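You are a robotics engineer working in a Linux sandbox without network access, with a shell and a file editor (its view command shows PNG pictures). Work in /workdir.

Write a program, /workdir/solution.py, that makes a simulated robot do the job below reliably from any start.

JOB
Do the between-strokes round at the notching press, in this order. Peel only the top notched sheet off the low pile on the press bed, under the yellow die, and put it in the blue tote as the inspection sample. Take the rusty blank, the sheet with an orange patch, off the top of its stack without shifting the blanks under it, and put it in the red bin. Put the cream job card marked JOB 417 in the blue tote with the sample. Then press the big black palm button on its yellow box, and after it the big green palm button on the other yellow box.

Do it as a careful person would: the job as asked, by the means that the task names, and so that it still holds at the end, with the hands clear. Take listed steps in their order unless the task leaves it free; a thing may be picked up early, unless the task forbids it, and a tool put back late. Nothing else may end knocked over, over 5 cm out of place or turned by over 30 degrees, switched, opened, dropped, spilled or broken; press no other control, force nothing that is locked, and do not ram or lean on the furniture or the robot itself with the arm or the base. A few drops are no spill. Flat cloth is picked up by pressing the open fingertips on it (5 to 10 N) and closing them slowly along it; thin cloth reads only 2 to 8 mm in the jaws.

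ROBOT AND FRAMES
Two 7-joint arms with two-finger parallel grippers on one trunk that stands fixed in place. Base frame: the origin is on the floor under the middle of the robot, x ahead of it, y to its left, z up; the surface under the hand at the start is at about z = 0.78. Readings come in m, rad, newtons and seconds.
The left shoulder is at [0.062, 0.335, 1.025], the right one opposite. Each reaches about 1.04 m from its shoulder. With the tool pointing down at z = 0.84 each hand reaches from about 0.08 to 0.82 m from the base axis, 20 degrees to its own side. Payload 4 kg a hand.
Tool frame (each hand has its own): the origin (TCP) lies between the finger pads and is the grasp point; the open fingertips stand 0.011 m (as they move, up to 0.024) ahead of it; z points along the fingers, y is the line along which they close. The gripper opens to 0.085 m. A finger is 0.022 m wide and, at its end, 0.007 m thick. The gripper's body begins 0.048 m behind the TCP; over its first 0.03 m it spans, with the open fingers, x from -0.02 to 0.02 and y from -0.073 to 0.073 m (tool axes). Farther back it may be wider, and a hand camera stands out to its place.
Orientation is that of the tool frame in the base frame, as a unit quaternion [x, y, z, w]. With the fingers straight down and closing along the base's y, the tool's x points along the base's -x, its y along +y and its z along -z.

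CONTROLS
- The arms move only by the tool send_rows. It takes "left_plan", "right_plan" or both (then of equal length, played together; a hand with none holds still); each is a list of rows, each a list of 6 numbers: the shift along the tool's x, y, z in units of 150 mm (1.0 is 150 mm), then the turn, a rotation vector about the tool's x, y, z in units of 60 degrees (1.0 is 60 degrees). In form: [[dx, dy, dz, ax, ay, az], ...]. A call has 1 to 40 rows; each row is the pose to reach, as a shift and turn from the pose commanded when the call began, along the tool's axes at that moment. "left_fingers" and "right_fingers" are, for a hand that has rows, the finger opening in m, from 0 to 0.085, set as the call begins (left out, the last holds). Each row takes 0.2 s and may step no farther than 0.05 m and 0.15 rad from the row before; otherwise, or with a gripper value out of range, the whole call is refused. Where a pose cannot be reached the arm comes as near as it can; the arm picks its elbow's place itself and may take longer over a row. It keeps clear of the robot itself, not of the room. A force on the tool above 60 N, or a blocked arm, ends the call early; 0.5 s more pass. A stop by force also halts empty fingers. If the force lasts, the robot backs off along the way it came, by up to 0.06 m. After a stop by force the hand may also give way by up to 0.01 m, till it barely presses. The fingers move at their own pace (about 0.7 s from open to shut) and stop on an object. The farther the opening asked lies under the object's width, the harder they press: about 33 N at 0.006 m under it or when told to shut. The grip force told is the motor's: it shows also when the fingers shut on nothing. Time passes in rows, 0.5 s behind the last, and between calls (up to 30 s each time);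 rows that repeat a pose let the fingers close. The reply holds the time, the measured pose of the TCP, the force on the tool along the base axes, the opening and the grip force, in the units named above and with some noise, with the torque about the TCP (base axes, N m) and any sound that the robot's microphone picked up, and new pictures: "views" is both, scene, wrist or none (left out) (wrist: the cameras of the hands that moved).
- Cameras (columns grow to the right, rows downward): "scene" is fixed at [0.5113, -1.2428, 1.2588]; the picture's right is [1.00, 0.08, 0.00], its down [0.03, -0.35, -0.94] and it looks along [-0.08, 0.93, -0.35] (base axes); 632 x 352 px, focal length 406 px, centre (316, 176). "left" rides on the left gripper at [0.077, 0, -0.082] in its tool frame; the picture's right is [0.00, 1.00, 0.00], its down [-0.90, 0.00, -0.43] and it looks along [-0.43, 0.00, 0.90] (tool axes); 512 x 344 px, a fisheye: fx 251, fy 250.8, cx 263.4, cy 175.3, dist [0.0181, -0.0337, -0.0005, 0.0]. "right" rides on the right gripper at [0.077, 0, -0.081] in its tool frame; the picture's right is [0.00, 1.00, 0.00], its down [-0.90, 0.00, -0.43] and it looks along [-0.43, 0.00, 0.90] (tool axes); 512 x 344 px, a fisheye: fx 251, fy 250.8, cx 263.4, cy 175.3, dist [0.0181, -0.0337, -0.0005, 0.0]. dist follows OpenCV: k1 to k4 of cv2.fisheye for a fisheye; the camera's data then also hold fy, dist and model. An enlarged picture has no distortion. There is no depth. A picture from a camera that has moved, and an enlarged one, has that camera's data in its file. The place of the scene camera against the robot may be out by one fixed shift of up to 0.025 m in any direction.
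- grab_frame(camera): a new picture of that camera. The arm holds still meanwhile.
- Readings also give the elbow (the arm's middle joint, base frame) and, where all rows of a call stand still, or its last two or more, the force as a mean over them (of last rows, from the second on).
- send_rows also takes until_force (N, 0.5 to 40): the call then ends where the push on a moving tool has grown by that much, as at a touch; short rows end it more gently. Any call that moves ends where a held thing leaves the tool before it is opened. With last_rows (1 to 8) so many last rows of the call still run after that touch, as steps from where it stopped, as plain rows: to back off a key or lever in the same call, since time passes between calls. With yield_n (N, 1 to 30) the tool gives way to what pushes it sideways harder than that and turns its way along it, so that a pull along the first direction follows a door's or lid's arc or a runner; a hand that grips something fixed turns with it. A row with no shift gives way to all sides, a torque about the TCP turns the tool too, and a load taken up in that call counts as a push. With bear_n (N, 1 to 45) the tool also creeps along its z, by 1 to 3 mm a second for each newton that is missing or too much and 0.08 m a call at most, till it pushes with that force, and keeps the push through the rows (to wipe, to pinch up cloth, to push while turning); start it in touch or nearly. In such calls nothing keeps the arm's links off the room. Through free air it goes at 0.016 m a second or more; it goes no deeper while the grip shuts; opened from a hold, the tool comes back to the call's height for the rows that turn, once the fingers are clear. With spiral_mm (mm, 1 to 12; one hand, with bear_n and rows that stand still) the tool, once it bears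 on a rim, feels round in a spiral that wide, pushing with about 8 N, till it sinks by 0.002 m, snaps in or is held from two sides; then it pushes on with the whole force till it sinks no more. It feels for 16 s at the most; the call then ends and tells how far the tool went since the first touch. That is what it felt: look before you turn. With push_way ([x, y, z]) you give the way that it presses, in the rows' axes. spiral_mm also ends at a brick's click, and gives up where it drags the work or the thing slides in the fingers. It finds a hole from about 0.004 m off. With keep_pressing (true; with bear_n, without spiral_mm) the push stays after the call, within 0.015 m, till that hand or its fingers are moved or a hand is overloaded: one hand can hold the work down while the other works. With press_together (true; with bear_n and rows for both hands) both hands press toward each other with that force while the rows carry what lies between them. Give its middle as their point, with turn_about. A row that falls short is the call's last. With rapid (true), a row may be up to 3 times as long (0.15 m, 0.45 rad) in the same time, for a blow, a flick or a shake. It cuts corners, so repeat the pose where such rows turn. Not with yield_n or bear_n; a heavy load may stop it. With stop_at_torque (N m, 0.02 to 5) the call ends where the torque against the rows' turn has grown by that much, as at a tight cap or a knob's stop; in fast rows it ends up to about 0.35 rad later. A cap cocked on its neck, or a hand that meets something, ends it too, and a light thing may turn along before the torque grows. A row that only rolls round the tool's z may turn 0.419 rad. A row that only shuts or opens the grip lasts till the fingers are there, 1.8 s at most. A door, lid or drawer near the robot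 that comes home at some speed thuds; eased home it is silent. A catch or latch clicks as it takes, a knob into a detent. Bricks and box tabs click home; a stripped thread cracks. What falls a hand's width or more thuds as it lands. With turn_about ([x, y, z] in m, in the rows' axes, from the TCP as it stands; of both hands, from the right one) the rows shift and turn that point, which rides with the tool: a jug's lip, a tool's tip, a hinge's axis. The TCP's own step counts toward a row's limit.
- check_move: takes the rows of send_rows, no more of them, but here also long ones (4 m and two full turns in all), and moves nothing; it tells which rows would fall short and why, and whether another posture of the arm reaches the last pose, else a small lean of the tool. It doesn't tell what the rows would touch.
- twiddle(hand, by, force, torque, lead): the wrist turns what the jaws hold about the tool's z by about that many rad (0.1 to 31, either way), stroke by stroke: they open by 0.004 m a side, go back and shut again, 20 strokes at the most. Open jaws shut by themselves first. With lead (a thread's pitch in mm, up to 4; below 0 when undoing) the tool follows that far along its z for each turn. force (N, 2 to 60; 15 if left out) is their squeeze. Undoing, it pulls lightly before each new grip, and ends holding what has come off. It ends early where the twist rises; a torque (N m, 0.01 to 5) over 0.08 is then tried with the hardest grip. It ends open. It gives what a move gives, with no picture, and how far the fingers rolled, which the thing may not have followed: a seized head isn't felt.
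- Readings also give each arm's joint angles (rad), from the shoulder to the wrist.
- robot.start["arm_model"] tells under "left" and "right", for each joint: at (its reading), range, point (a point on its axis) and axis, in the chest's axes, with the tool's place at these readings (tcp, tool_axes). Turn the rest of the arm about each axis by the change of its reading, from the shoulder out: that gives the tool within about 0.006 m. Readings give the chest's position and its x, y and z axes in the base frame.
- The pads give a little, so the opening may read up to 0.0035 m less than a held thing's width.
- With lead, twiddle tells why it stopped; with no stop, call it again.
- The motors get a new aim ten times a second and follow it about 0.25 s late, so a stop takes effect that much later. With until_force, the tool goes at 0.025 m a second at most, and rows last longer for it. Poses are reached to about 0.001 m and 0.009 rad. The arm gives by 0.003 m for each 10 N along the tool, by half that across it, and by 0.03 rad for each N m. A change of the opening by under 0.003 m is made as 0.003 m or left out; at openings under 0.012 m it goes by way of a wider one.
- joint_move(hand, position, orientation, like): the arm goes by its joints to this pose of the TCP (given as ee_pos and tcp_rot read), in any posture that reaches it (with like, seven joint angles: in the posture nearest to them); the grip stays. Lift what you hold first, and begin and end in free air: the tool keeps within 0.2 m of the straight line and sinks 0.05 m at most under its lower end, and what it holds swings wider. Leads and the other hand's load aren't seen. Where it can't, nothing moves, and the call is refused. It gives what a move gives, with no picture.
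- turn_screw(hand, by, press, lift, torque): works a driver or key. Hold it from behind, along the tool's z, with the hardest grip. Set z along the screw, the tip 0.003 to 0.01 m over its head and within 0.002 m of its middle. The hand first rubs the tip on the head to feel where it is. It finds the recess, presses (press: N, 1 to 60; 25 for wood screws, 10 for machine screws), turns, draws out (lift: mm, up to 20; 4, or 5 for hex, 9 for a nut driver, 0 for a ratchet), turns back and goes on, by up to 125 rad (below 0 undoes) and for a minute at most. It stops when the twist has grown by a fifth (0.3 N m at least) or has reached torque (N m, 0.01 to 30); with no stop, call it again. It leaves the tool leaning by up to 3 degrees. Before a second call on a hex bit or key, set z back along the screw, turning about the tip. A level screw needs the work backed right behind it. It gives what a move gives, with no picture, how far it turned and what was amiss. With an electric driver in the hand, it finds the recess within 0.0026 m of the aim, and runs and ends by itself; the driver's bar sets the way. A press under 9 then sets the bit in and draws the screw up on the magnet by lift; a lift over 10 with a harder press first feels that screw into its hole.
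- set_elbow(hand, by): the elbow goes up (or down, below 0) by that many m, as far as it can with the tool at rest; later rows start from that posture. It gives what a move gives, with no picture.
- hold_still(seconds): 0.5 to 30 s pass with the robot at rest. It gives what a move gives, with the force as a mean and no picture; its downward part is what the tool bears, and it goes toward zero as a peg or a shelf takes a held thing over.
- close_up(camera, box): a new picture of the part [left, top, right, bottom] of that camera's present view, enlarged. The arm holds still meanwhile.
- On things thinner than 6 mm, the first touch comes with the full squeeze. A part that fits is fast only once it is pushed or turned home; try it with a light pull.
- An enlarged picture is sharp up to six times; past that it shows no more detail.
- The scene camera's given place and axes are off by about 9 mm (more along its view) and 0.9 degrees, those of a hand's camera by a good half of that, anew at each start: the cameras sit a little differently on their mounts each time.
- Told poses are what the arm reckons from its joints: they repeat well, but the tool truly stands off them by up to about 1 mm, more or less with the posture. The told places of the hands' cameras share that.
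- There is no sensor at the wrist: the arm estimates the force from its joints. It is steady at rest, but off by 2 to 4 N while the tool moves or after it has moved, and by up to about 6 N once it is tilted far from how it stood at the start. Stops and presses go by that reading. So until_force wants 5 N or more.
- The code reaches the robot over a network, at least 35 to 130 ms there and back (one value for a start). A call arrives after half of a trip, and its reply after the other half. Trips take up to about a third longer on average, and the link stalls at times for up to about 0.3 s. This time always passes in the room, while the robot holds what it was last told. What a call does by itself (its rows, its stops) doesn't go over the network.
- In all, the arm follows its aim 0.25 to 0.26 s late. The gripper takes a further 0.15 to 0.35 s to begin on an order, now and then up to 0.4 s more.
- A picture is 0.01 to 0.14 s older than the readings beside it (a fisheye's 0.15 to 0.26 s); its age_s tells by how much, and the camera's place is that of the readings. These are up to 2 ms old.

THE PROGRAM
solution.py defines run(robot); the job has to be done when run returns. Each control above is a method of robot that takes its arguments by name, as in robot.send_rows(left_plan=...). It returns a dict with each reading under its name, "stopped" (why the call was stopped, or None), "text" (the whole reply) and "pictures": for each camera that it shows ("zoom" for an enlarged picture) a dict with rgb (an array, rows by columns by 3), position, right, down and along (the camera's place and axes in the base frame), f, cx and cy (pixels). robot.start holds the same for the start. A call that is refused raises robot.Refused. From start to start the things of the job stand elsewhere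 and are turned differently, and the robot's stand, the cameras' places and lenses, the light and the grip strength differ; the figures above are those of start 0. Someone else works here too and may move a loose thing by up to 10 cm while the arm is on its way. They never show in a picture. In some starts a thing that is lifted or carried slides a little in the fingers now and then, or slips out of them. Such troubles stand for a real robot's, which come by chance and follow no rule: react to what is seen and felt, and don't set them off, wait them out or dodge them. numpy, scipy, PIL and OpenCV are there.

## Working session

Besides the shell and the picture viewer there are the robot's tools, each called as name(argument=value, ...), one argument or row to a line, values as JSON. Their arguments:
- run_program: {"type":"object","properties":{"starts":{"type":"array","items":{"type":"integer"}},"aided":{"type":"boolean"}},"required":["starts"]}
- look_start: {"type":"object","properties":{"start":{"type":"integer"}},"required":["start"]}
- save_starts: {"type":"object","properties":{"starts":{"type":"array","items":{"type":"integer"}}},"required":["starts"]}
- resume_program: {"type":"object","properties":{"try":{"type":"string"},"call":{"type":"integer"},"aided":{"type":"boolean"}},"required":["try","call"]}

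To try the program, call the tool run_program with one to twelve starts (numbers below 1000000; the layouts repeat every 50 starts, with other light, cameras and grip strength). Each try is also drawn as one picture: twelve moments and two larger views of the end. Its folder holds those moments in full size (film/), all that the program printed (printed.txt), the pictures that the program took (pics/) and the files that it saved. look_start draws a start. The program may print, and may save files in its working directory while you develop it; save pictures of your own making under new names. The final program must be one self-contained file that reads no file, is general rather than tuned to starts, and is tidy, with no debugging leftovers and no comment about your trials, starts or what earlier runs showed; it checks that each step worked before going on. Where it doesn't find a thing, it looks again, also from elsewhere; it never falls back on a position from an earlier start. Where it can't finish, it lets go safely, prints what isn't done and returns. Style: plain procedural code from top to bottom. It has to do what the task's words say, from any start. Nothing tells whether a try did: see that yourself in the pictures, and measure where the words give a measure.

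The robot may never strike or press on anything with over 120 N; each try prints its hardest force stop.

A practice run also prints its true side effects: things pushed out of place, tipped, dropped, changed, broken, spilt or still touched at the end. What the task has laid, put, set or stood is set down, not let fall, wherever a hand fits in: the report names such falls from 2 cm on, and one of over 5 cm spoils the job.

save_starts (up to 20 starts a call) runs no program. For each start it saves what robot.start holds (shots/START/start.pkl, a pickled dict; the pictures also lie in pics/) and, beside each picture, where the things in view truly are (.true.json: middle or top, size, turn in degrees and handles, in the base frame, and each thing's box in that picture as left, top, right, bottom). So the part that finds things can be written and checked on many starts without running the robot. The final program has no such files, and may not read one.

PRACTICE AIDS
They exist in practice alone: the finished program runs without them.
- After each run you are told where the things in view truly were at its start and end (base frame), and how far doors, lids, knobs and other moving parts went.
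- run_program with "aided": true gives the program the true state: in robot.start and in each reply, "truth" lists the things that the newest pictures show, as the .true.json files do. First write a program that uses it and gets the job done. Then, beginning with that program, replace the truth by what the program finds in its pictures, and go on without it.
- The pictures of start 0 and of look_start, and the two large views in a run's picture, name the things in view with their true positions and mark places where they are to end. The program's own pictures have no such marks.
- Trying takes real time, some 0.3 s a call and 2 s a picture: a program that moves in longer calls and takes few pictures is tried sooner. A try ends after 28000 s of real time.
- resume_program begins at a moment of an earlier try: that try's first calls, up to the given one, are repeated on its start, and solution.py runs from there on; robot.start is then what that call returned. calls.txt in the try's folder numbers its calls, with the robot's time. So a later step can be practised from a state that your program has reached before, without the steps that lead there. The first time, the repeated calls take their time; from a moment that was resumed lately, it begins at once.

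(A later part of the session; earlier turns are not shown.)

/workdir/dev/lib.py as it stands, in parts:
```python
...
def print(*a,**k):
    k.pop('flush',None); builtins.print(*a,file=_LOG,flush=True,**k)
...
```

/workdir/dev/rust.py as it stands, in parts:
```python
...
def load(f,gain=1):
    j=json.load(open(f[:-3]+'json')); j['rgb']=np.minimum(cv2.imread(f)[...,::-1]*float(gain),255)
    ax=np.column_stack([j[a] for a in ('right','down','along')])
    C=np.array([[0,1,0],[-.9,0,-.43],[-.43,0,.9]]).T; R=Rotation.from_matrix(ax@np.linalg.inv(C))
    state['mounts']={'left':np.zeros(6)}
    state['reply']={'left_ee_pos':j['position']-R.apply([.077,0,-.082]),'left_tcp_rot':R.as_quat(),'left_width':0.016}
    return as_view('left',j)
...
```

```bash
cd /workdir; cat > dev/seq.py <<'E'
import sys,glob,json,numpy as np
d='/workdir/runs/'+sys.argv[1]; lo=float(sys.argv[2]); hi=float(sys.argv[3])
pics=[json.load(open(f))|{'n':f.split('/')[-1][:-5]} for f in sorted(glob.glob(d+'/pics/*.json'))][3:]
k=0; out=[]
for l in open(d+'/calls.txt'):
    n,t,_,c=l.split()[:4]; s=f"{n}:{t}{c[0]}"
    if c=='grab_frame':
        s+=f"[{pics[k]['n']} {np.round(pics[k]['position'],2)}]\n"; k+=1
    if lo<float(t)<hi and c!='hold_still': out.append(s)
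print(' '.join(out))
E
for s in 1082 1083 1086; do echo == $s; python dev/seq.py 090_start$s 120 480; done
```

```text
== 1082
49:133.9j 51:135.1g[065_right [ 0.59 -0.12  1.23]]
 52:137.9s 54:139.1g[068_right [ 0.7  -0.11  1.01]]
 55:142.4s 56:144.8s 57:146.0s 58:149.6s 59:150.7s 60:152.3s 62:153.5g[078_right [ 0.7  -0.13  1.01]]
 63:156.0s 64:158.5s 65:159.8s 66:161.6s 67:162.6s 68:164.3s 70:165.6g[087_right [ 0.7  -0.13  1.01]]
 71:168.0s 72:170.4s 73:171.6s 74:173.0s 75:174.2s 76:175.8s 78:177.1g[096_right [ 0.7  -0.13  1.01]]
 79:183.1s 80:184.9s 81:187.0s 82:188.2s 83:189.9s 84:194.6s 85:199.4s 86:200.5s 87:206.8j 88:210.0j 89:212.7j 90:214.7j 91:221.7j 93:222.9g[118_right [ 0.39 -0.63  1.25]]
 94:225.7s 95:230.1s 96:231.9s 97:234.9s 98:236.7s 99:237.7s 101:239.0g[127_right [ 0.39 -0.62  1.25]]
 102:245.2j 103:248.4j 105:249.7g[132_left [0.59 0.33 1.24]]
 106:251.6s 108:252.9g[135_left [0.58 0.33 1.1 ]]
 109:255.6s 110:258.2s 111:259.4s 112:262.6s 113:263.6s 114:265.3s 116:266.5g[144_left [0.58 0.33 1.1 ]]
 117:269.1s 118:271.7s 119:272.9s 120:274.5s 121:275.6s 122:277.2s 124:278.4g[153_left [0.58 0.33 1.1 ]]
 125:284.5s 126:286.3s 127:288.6s 128:289.8s 129:291.6s 130:295.7s 131:297.5s 132:301.1s 133:305.9j 134:307.8s 136:309.0g[166_left [0.58 0.33 1.1 ]]
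 137:313.1s 138:315.4s 139:316.7s 140:319.5s 141:320.5s 142:322.2s 144:323.4g[175_left [0.58 0.33 1.1 ]]
 145:325.9s 146:328.3s 147:329.5s 148:330.9s 149:331.9s 150:333.5s 152:334.8g[184_left [0.58 0.33 1.1 ]]
 153:341.1s 154:342.9s 155:345.0s 156:346.2s 157:348.1s 158:352.1s 159:356.0s 160:359.6j 161:361.8j 162:364.0j 163:368.1j 164:373.6j 165:375.4s 167:376.7g[204_left [0.58 0.33 1.1 ]]
 169:378.0g[206_left [0.58 0.33 1.1 ]]
 170:384.3s 171:387.0j 173:388.3g[210_left [0.61 0.33 1.26]]
 174:394.7j 176:396.0g[214_left [0.5  0.22 1.28]]
 177:404.1j 179:405.4g[217_left [0.49 0.52 1.27]]
 180:414.9j 182:416.2g[221_left [0.38 0.05 1.26]]
 183:423.5j 185:424.8g[224_left [0.38 0.32 1.26]]
 186:432.8j 188:434.1g[227_left [0.38 0.6  1.26]]
 189:447.0j 191:448.2g[231_left [0.42 0.36 1.23]]
 192:463.5j 194:464.8g[234_left [0.43 0.36 1.23]]
 195:472.5j 197:473.8g[238_left [0.37 0.4  1.31]]

== 1083
49:129.8j 51:131.0g[065_right [ 0.59 -0.12  1.23]]
 52:133.5s 54:134.6g[068_right [ 0.7  -0.12  1.01]]
 55:137.9s 56:140.4s 57:141.6s 58:145.2s 59:146.1s 60:147.7s 62:148.9g[078_right [ 0.71 -0.13  1.01]]
 63:151.3s 64:153.9s 65:155.0s 66:157.2s 67:158.1s 68:159.7s 70:160.8g[087_right [ 0.7  -0.13  1.01]]
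 71:163.2s 72:165.8s 73:166.9s 74:168.5s 75:169.5s 76:171.0s 78:172.1g[097_right [ 0.7  -0.13  1.01]]
 79:178.5s 80:180.2s 81:182.5s 82:183.7s 83:185.4s 84:190.2s 85:194.9s 86:195.8s 87:202.7j 88:205.8j 89:208.5j 90:210.3j 91:216.8j 92:219.9j 93:223.3j 94:225.7s 95:226.6s 97:227.8g[123_right [ 0.7  -0.13  1.01]]
 99:229.2g[126_right [ 0.7  -0.13  1.01]]
 100:236.0s 101:240.4j 103:241.5g[131_left [0.28 0.71 1.27]]
 104:251.4j 106:252.5g[134_left [0.5  0.22 1.28]]
 107:263.0j 109:264.1g[138_left [0.49 0.52 1.27]]
 110:274.4j 112:275.5g[141_left [0.38 0.05 1.26]]
 113:283.9j 115:285.0g[145_left [0.38 0.32 1.26]]
 116:294.2j 118:295.3g[148_left [0.38 0.6  1.26]]
 119:307.9j 121:309.0g[152_left [0.42 0.36 1.23]]
 122:325.0j 124:326.1g[156_left [0.43 0.36 1.24]]
 125:334.2j 127:335.3g[159_left [0.37 0.4  1.31]]
 128:342.9j 129:346.0j 131:347.1g[164_right [ 0.5  -0.22  1.28]]
 132:355.5j 134:356.6g[167_right [ 0.49 -0.52  1.27]]

== 1086
49:132.7j 51:133.9g[065_right [ 0.59 -0.17  1.23]]
 52:136.5s 54:137.7g[068_right [ 0.7  -0.17  1.01]]
 55:140.8s 56:143.2s 57:144.4s 58:147.8s 59:148.8s 60:150.4s 62:151.6g[078_right [ 0.7  -0.18  1.01]]
 63:153.9s 64:156.5s 65:157.7s 66:159.5s 67:160.5s 68:162.1s 70:163.3g[087_right [ 0.7  -0.18  1.01]]
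 71:165.7s 72:168.1s 73:169.3s 74:170.7s 75:171.7s 76:173.3s 78:174.5g[096_right [ 0.7  -0.18  1.01]]
 79:180.6s 80:182.4s 81:184.7s 82:185.9s 83:187.5s 84:191.5s 85:196.2s 86:197.3s 87:208.6j 89:209.8g[110_right [ 0.32 -0.34  1.25]]
 90:212.6s 91:213.6s 92:217.6s 93:219.4s 94:222.4s 95:224.0s 97:225.2g[119_right [ 0.32 -0.34  1.25]]
 98:234.5j 99:237.8j 101:239.0g[124_left [0.59 0.29 1.24]]
 102:241.8s 104:243.0g[127_left [0.58 0.28 1.1 ]]
 105:245.8s 106:248.3s 107:249.5s 108:252.7s 109:253.7s 110:255.3s 112:256.5g[136_left [0.58 0.28 1.1 ]]
 113:258.9s 114:261.1s 115:262.3s 116:264.3s 117:265.2s 118:266.9s 120:268.1g[145_left [0.58 0.28 1.1 ]]
 121:270.4s 122:272.8s 123:274.0s 124:275.4s 125:276.4s 126:278.0s 128:279.2g[154_left [0.58 0.28 1.1 ]]
 129:285.0s 130:286.8s 131:288.9s 132:290.1s 133:291.9s 134:295.9s 135:301.6s 136:304.5j 138:305.7g[165_left [0.34 0.19 1.25]]
 139:308.1s 140:308.9s 141:313.5s 142:315.5s 143:318.5s 144:320.1s 146:321.3g[174_left [0.34 0.19 1.25]]
 147:333.8j 148:341.3j 150:342.5g[179_right [ 0.29 -0.05  1.19]]
 151:345.1s 153:346.3g[182_right [ 0.34 -0.04  1.02]]
 154:348.7s 155:350.8s 156:352.0s 157:354.0s 158:355.0s 159:356.4s 161:357.6g[191_right [ 0.34 -0.04  1.02]]
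 162:364.3s 163:365.9s 164:367.8s 165:369.0s 166:370.6s 167:371.8s 168:373.7s 169:376.5s 170:382.1j 171:384.1s 173:385.2g[204_right [ 0.34 -0.04  1.02]]
 175:387.4g[206_right [ 0.34 -0.04  1.02]]
 176:402.6s 177:407.8j 178:409.3s 179:412.3s 180:417.1s 181:418.3s 182:424.1s 183:429.9s 184:431.3s 185:432.3s 186:435.3s 187:436.3s 188:443.0j 190:444.2g[223_right [ 0.58 -0.15  1.26]]
 191:455.7j 192:456.7s 193:459.8s 194:464.4s 195:465.6s 196:468.6s 197:469.5s 198:472.6s 199:473.5s 200:476.0j 202:477.2g[236_right [ 0.59 -0.12  1.26]]
```

View /workdir/runs/090_start1082/film.png

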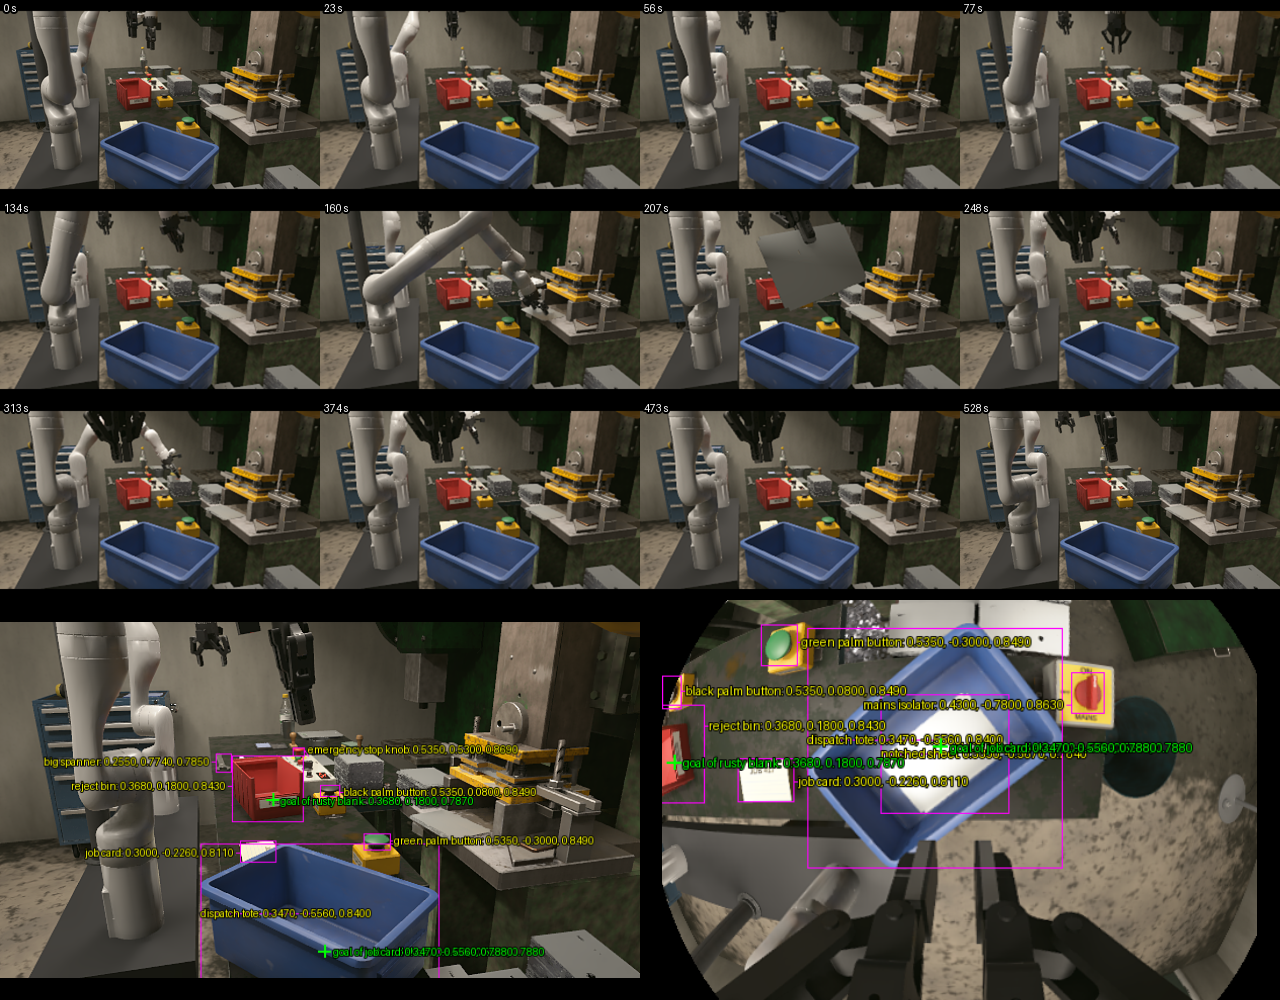

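View /workdir/runs/090_start1083/film.png

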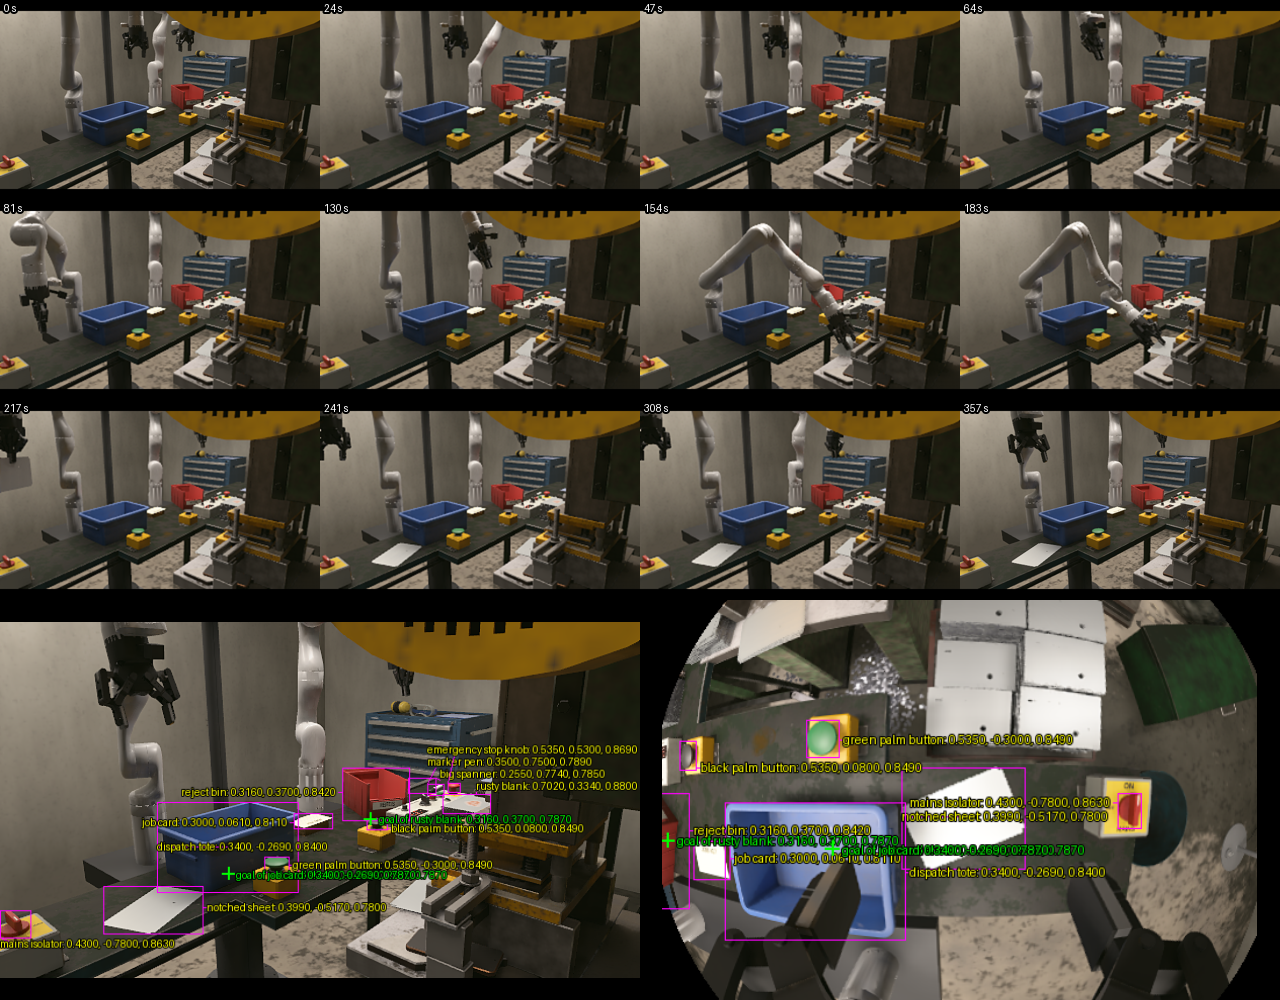

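```bash
cd /workdir; python - <<'E'
import glob,re,collections
# dev logs: loaded joint moves per carry
tot=collections.Counter(); ex=[]
for f in sorted(glob.glob('runs/0[6-9]*_start*/log.txt')):
    L=[l for l in open(f) if 'HELD' not in l]
    i=0
    while i<len(L):
        if L[i].startswith('PUT'):
            j=i+1; js=[]
            while j<len(L) and ('joint_move' in L[j] or 'REFUSED' in L[j] or 'move<rise' in L[j]): js.append(L[j]); j+=1
            n=sum('joint_move' in l and 'REFUSED' not in l for l in js); tot[n]+=1
            if n>1: ex.append((f,L[i],js))
            i=j
        else: i+=1
print(sorted(tot.items()))
for f,p,js in ex[-8:]:
    print(f,p.strip()[:40])
    for l in js: print('   ',re.sub(r' +',' ',l.strip())[:170])
E
python - <<'E'
import glob,collections,itertools
c=collections.Counter()
for d in sorted(glob.glob('/workdir/runs/08[078]_start*')+glob.glob('/workdir/runs/090_start*')):
    s=''.join(l.split()[3][0] for l in open(d+'/calls.txt'))
    runs=[len(list(g)) for k,g in itertools.groupby(s[48:]) if k=='j']
    print(d[-4:],[r for r in runs if r>2],end='; ')
E
```

```text
[(1, 152), (2, 1), (3, 10), (4, 20), (5, 5), (6, 5), (7, 8), (8, 2)]
runs/078_start357/log.txt PUT 3 78 True [2.15, 2.91, 3.11, 3.2, 3.
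    REFUSED joint_move it found no way there; nothing moved
    REFUSED joint_move it found no way there; nothing moved
    124 279.7 l joint_move joints_to<joints_to<joints_to [0.6604 0.3067 1.2761] F [-0.3 -2.2 -3.8] w 0.0009 27.2 [-1. 0.2 -1.3 1.6 -2.1 -0.6 0.5]
    REFUSED joint_move it found no way there; nothing moved
    125 281.5 l joint_move joints_to<joints_to<joints_to [0.6866 0.2298 1.355 ] F [-0.4 -1.6 -1.7] w 0.0009 26.6 [-0.8 0.1 -1.1 1.6 -1.7 -0.2 0.1]
    126 283.2 l joint_move joints_to<joints_to<joints_to [0.6611 0.1349 1.3786] F [ 0.6 -1.9 -2.1] w 0.0009 26.4 [-0.6 0.1 -0.9 1.6 -1.4 0.1 -0.2]
    REFUSED joint_move it found no way there; nothing moved
    REFUSED joint_move it found no way there; nothing moved
    127 285.1 l joint_move joints_to<joints_to<joints_to [0.6004 0.0699 1.3412] F [ 1.5 -2.1 -3.2] w 0.0009 26.1 [-0.5 0. -0.8 1.6 -1. 0.5 -0.6]
    128 286.8 l joint_move joints_to<joints_to<joints_to [0.5289 0.0751 1.2654] F [ 0.8 -0.8 -1.7] w 0.0009 26.2 [-0.5 -0. -0.7 1.6 -0.7 0.8 -0.9]
    129 289.9 l joint_move joints_to<joints_to<joints_to [0.3713 0.2825 1.1703] F [-0.1 -2.8 -3.1] w 0.0009 26.3 [ 0.1 -0.1 -0.1 1.6 -0. 1.5 -1.6]
runs/078_start369/log.txt PUT 1 62 True [1.87, 1.99, 2.32, 2.52, 3
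    70 175.7 r joint_move joints_to<travel<hover [ 0.3155 -0.7423 1.2192] F [1.2 0.8 2.1] w 0.0009 33.0 [-0.3 0. 0.7 1.4 3. -1.2 -1.7]
    REFUSED joint_move it found no way there; nothing moved
    REFUSED joint_move it found no way there; nothing moved
    71 178.8 r joint_move joints_to<joints_to<joints_to [ 0.528 -0.7291 1.4169] F [-0.3 0. 1.8] w 0.0009 33.5 [-0.3 0. 0.6 1.4 2.3 -0.5 -1.1]
    REFUSED joint_move it found no way there; nothing moved
    72 180.8 r joint_move joints_to<joints_to<joints_to [ 0.5325 -0.7408 1.4985] F [ 0. -0.4 0.8] w 0.0009 32.9 [-0.2 0. 0.6 1.5 2. -0.1 -0.9]
    73 182.6 r joint_move joints_to<joints_to<joints_to [ 0.4989 -0.7647 1.5127] F [-1.4 -0.6 2.7] w 0.0009 33.6 [-0.2 -0. 0.5 1.5 1.6 0.2 -0.6]
    REFUSED joint_move it found no way there; nothing moved
    REFUSED joint_move it found no way there; nothing moved
    74 184.6 r joint_move joints_to<joints_to<joints_to [ 0.4609 -0.7732 1.4505] F [-0.6 0.6 1.7] w 0.0009 33.3 [-0.1 -0. 0.4 1.5 1.2 0.6 -0.4]
    75 186.5 r joint_move joints_to<joints_to<joints_to [ 0.4316 -0.7288 1.3403] F [-0.8 -0.4 1.5] w 0.0009 33.1 [-0.1 -0. 0.4 1.5 0.9 0.9 -0.1]
    76 189.6 r joint_move joints_to<joints_to<joints_to [ 0.3569 -0.4602 1.1697] F [ 2.6 -1.2 0.7] w 0.0009 33.7 [-0.2 -0. 0.1 1.5 0.2 1.6 0.4]
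runs/078_start369/log.txt PUT 3 78 True [2.54, 2.75, 2.8, 2.95, 2.
    REFUSED joint_move it found no way there; nothing moved
    REFUSED joint_move it found no way there; nothing moved
    109 260.2 l joint_move joints_to<joints_to<joints_to [0.6729 0.1754 1.3146] F [-1.1 -0.4 -5.2] w 0.0009 33.1 [-0.7 0.3 -1.3 1.5 -2. -0.6 0.2]
    REFUSED joint_move it found no way there; nothing moved
    110 262.4 l joint_move joints_to<joints_to<joints_to [0.6583 0.028 1.4056] F [ 0.1 -1.7 -6.1] w 0.0009 33.4 [-0.4 0.3 -1.1 1.5 -1.6 -0.2 -0.3]
    111 264.6 l joint_move joints_to<joints_to<joints_to [ 0.5606 -0.1184 1.4256] F [-0.4 1. -6.9] w 0.0009 32.9 [-0.2 0.3 -1. 1.4 -1.3 0.2 -0.8]
    112 271.4 l joint_move joints_to<joints_to<travel [ 0.3046 -0.0275 1.17 ] F [-1.6 -0.6 -2.5] w 0.0009 33.4 [ 0.9 0.2 -0.3 1.2 0.2 1.6 -2.7]
runs/078_start375/log.txt PUT 3 62 True [1.86, 2.03, 2.72, 2.92, 3
    REFUSED joint_move it found no way there; nothing moved
    REFUSED joint_move it found no way there; nothing moved
    79 182.1 r joint_move joints_to<joints_to<joints_to [ 0.6644 -0.1652 1.2741] F [ 0.2 -0.5 1.5] w 0.0009 18.7 [-0.5 0.2 -1. 1.6 -2.1 -0.5 0.7]
    REFUSED joint_move it found no way there; nothing moved
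    80 184.0 r joint_move joints_to<joints_to<joints_to [ 0.6762 -0.1104 1.3539] F [ 0.5 -1.2 -1. ] w 0.0009 18.7 [-0.3 0.1 -0.8 1.6 -1.7 -0.2 0.5]
    81 185.7 r joint_move joints_to<joints_to<joints_to [ 0.6397 -0.0506 1.3795] F [ 0. -1.4 -0.8] w 0.0009 19.0 [-0.2 0.1 -0.6 1.6 -1.5 0.2 0.5]
    82 191.7 r joint_move joints_to<joints_to<travel [ 0.3451 -0.2983 1.1703] F [-0.8 -1.9 -0.7] w 0.0009 19.1 [ 0.5 -0.1 0.5 1.6 -0.1 1.6 -0.3]
runs/078_start383/log.txt PUT 1 62 True [2.62, 2.82, 3.4, 3.7, 3.9
    72 181.8 r joint_move joints_to<travel<hover [ 0.3188 -0.7432 1.2207] F [ 1.2 -0.2 -1.8] w 0.0009 17.7 [-0.6 0. 0.5 1.4 3. -1.2 -1.7]
    REFUSED joint_move it found no way there; nothing moved
    REFUSED joint_move it found no way there; nothing moved
    73 185.1 r joint_move joints_to<joints_to<joints_to [ 0.4532 -0.8118 1.4245] F [ 2.1 0.1 -4.5] w 0.0009 17.8 [-0.6 0. 0.5 1.4 2.3 -0.5 -1.3]
    REFUSED joint_move it found no way there; nothing moved
    74 187.2 r joint_move joints_to<joints_to<joints_to [ 0.4076 -0.8618 1.5064] F [ 2.2 -1. -5.6] w 0.0009 18.0 [-0.6 0. 0.5 1.4 1.8 -0.2 -1. ]
    75 189.2 r joint_move joints_to<joints_to<joints_to [ 0.3178 -0.906 1.5194] F [ 2.2 -2.4 -4.7] w 0.0009 18.4 [-0.6 0. 0.5 1.4 1.5 0.2 -0.8]
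    76 195.0 r joint_move joints_to<joints_to<travel [ 0.2497 -0.6595 1.1801] F [-0.4 -0.8 -1.3] w 0.0009 18.3 [-0.7 0. 0.4 1.4 -0. 1.5 0. ]
    77 201.0 r joint_move joints_to<travel<hover [ 0.3138 -0.2655 1.1705] F [ 0.3 -1.4 -0.2] w 0.0009 17.8 [ 0. 0. -0.2 1.5 -0. 1.8 -1.8]
runs/078_start383/log.txt PUT 1 70 True [2.66, 2.86, 2.87, 3.61, 3
    REFUSED joint_move it found no way there; nothing moved
    REFUSED joint_move it found no way there; nothing moved
    110 273.6 l joint_move joints_to<joints_to<joints_to [0.6651 0.3722 1.2877] F [ 1.4 -4.4 -2.7] w 0.0009 17.8 [-1.1 0.2 -1.3 1.6 -2.1 -0.5 1.1]
    REFUSED joint_move it found no way there; nothing moved
    111 275.7 l joint_move joints_to<joints_to<joints_to [0.6958 0.3263 1.3665] F [ 2.8 -2.9 -2.7] w 0.0009 17.4 [-1. 0.1 -1.1 1.6 -1.7 -0.1 1. ]
    112 277.6 l joint_move joints_to<joints_to<joints_to [0.6794 0.2558 1.3845] F [ 4.9 -4.1 -2.3] w 0.0009 18.2 [-0.8 0.1 -0.8 1.6 -1.5 0.3 1. ]
    113 283.7 l joint_move joints_to<joints_to<travel [0.2789 0.3813 1.1698] F [ 1.2 -0.4 -1.6] w 0.0009 17.8 [-0.3 -0.1 0. 1.6 -0.1 1.8 0.9]
runs/089_start1091/log.txt PUT 1 66 True [3.88]
    REFUSED joint_move it found no way there; nothing moved
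    86 204.5 r joint_move joints_to<joints_to<travel [ 0.621 -0.044 1.1487] F [ 1.5 -2.9 -3.5] w 0.0007 25.7 [ 1. 0.2 0.8 1.8 1.8 -0.3 -1.1]
    REFUSED joint_move it found no way there; nothing moved
    87 207.0 r joint_move joints_to<joints_to<joints_to [ 0.5857 -0.0868 1.1804] F [ 1.6 -4.5 -0.8] w 0.0007 25.4 [ 0.8 0. 0.2 2. 1.5 0.3 -1.3]
    88 209.5 r joint_move joints_to<joints_to<joints_to [ 0.4684 -0.1658 1.1703] F [ 2. -3.6 -1.6] w 0.0007 25.8 [ 0.5 -0.1 -0.4 2.1 1.2 0.9 -1.5]
runs/089_start1091/log.txt PUT 1 70 True [2.43, 2.63, 2.99, 3.15, 3
    REFUSED joint_move it found no way there; nothing moved
    REFUSED joint_move it found no way there; nothing moved
    124 289.4 l joint_move joints_to<joints_to<joints_to [0.6643 0.4231 1.2932] F [-0.6 0.1 -1.1] w 0.0007 25.5 [-1.2 0.2 -1.3 1.6 -2.1 -0.5 1. ]
    REFUSED joint_move it found no way there; nothing moved
    125 292.0 l joint_move joints_to<joints_to<joints_to [0.6997 0.4133 1.3752] F [-1.6 -2.2 -1. ] w 0.0007 26.2 [-1.1 0.2 -1.1 1.6 -1.8 -0.1 1. ]
    126 294.0 l joint_move joints_to<joints_to<joints_to [0.6979 0.3678 1.3997] F [-2.7 -0.4 -1.6] w 0.0007 25.1 [-1. 0.1 -0.8 1.6 -1.5 0.3 0.9]
    127 300.6 l joint_move joints_to<joints_to<travel [0.3185 0.4642 1.1702] F [ 0.3 -0.9 -1.3] w 0.0007 25.7 [-0.7 0. -0.1 1.5 -0.1 1.8 0.6]
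1051 [7]; 1052 []; 1053 []; 1054 []; 1055 []; 1056 [6]; 1057 [5, 6]; 1058 []; 1059 []; 1060 []; 1061 []; 1062 [8]; 1063 [5]; 1064 []; 1065 [4]; 1066 [4]; 1067 [7]; 1068 []; 1069 [7]; 1070 [6]; 1071 []; 1072 []; 1073 []; 1074 [7, 6]; 1075 []; 1076 [4]; 1077 []; 1078 [5]; 1091 [4, 4]; 1092 [7]; 1079 []; 1080 []; 1081 []; 1082 [5, 5]; 1083 [7]; 1084 [7, 3]; 1085 []; 1086 []; 1087 [7]; 1088 [7, 4]; 
```

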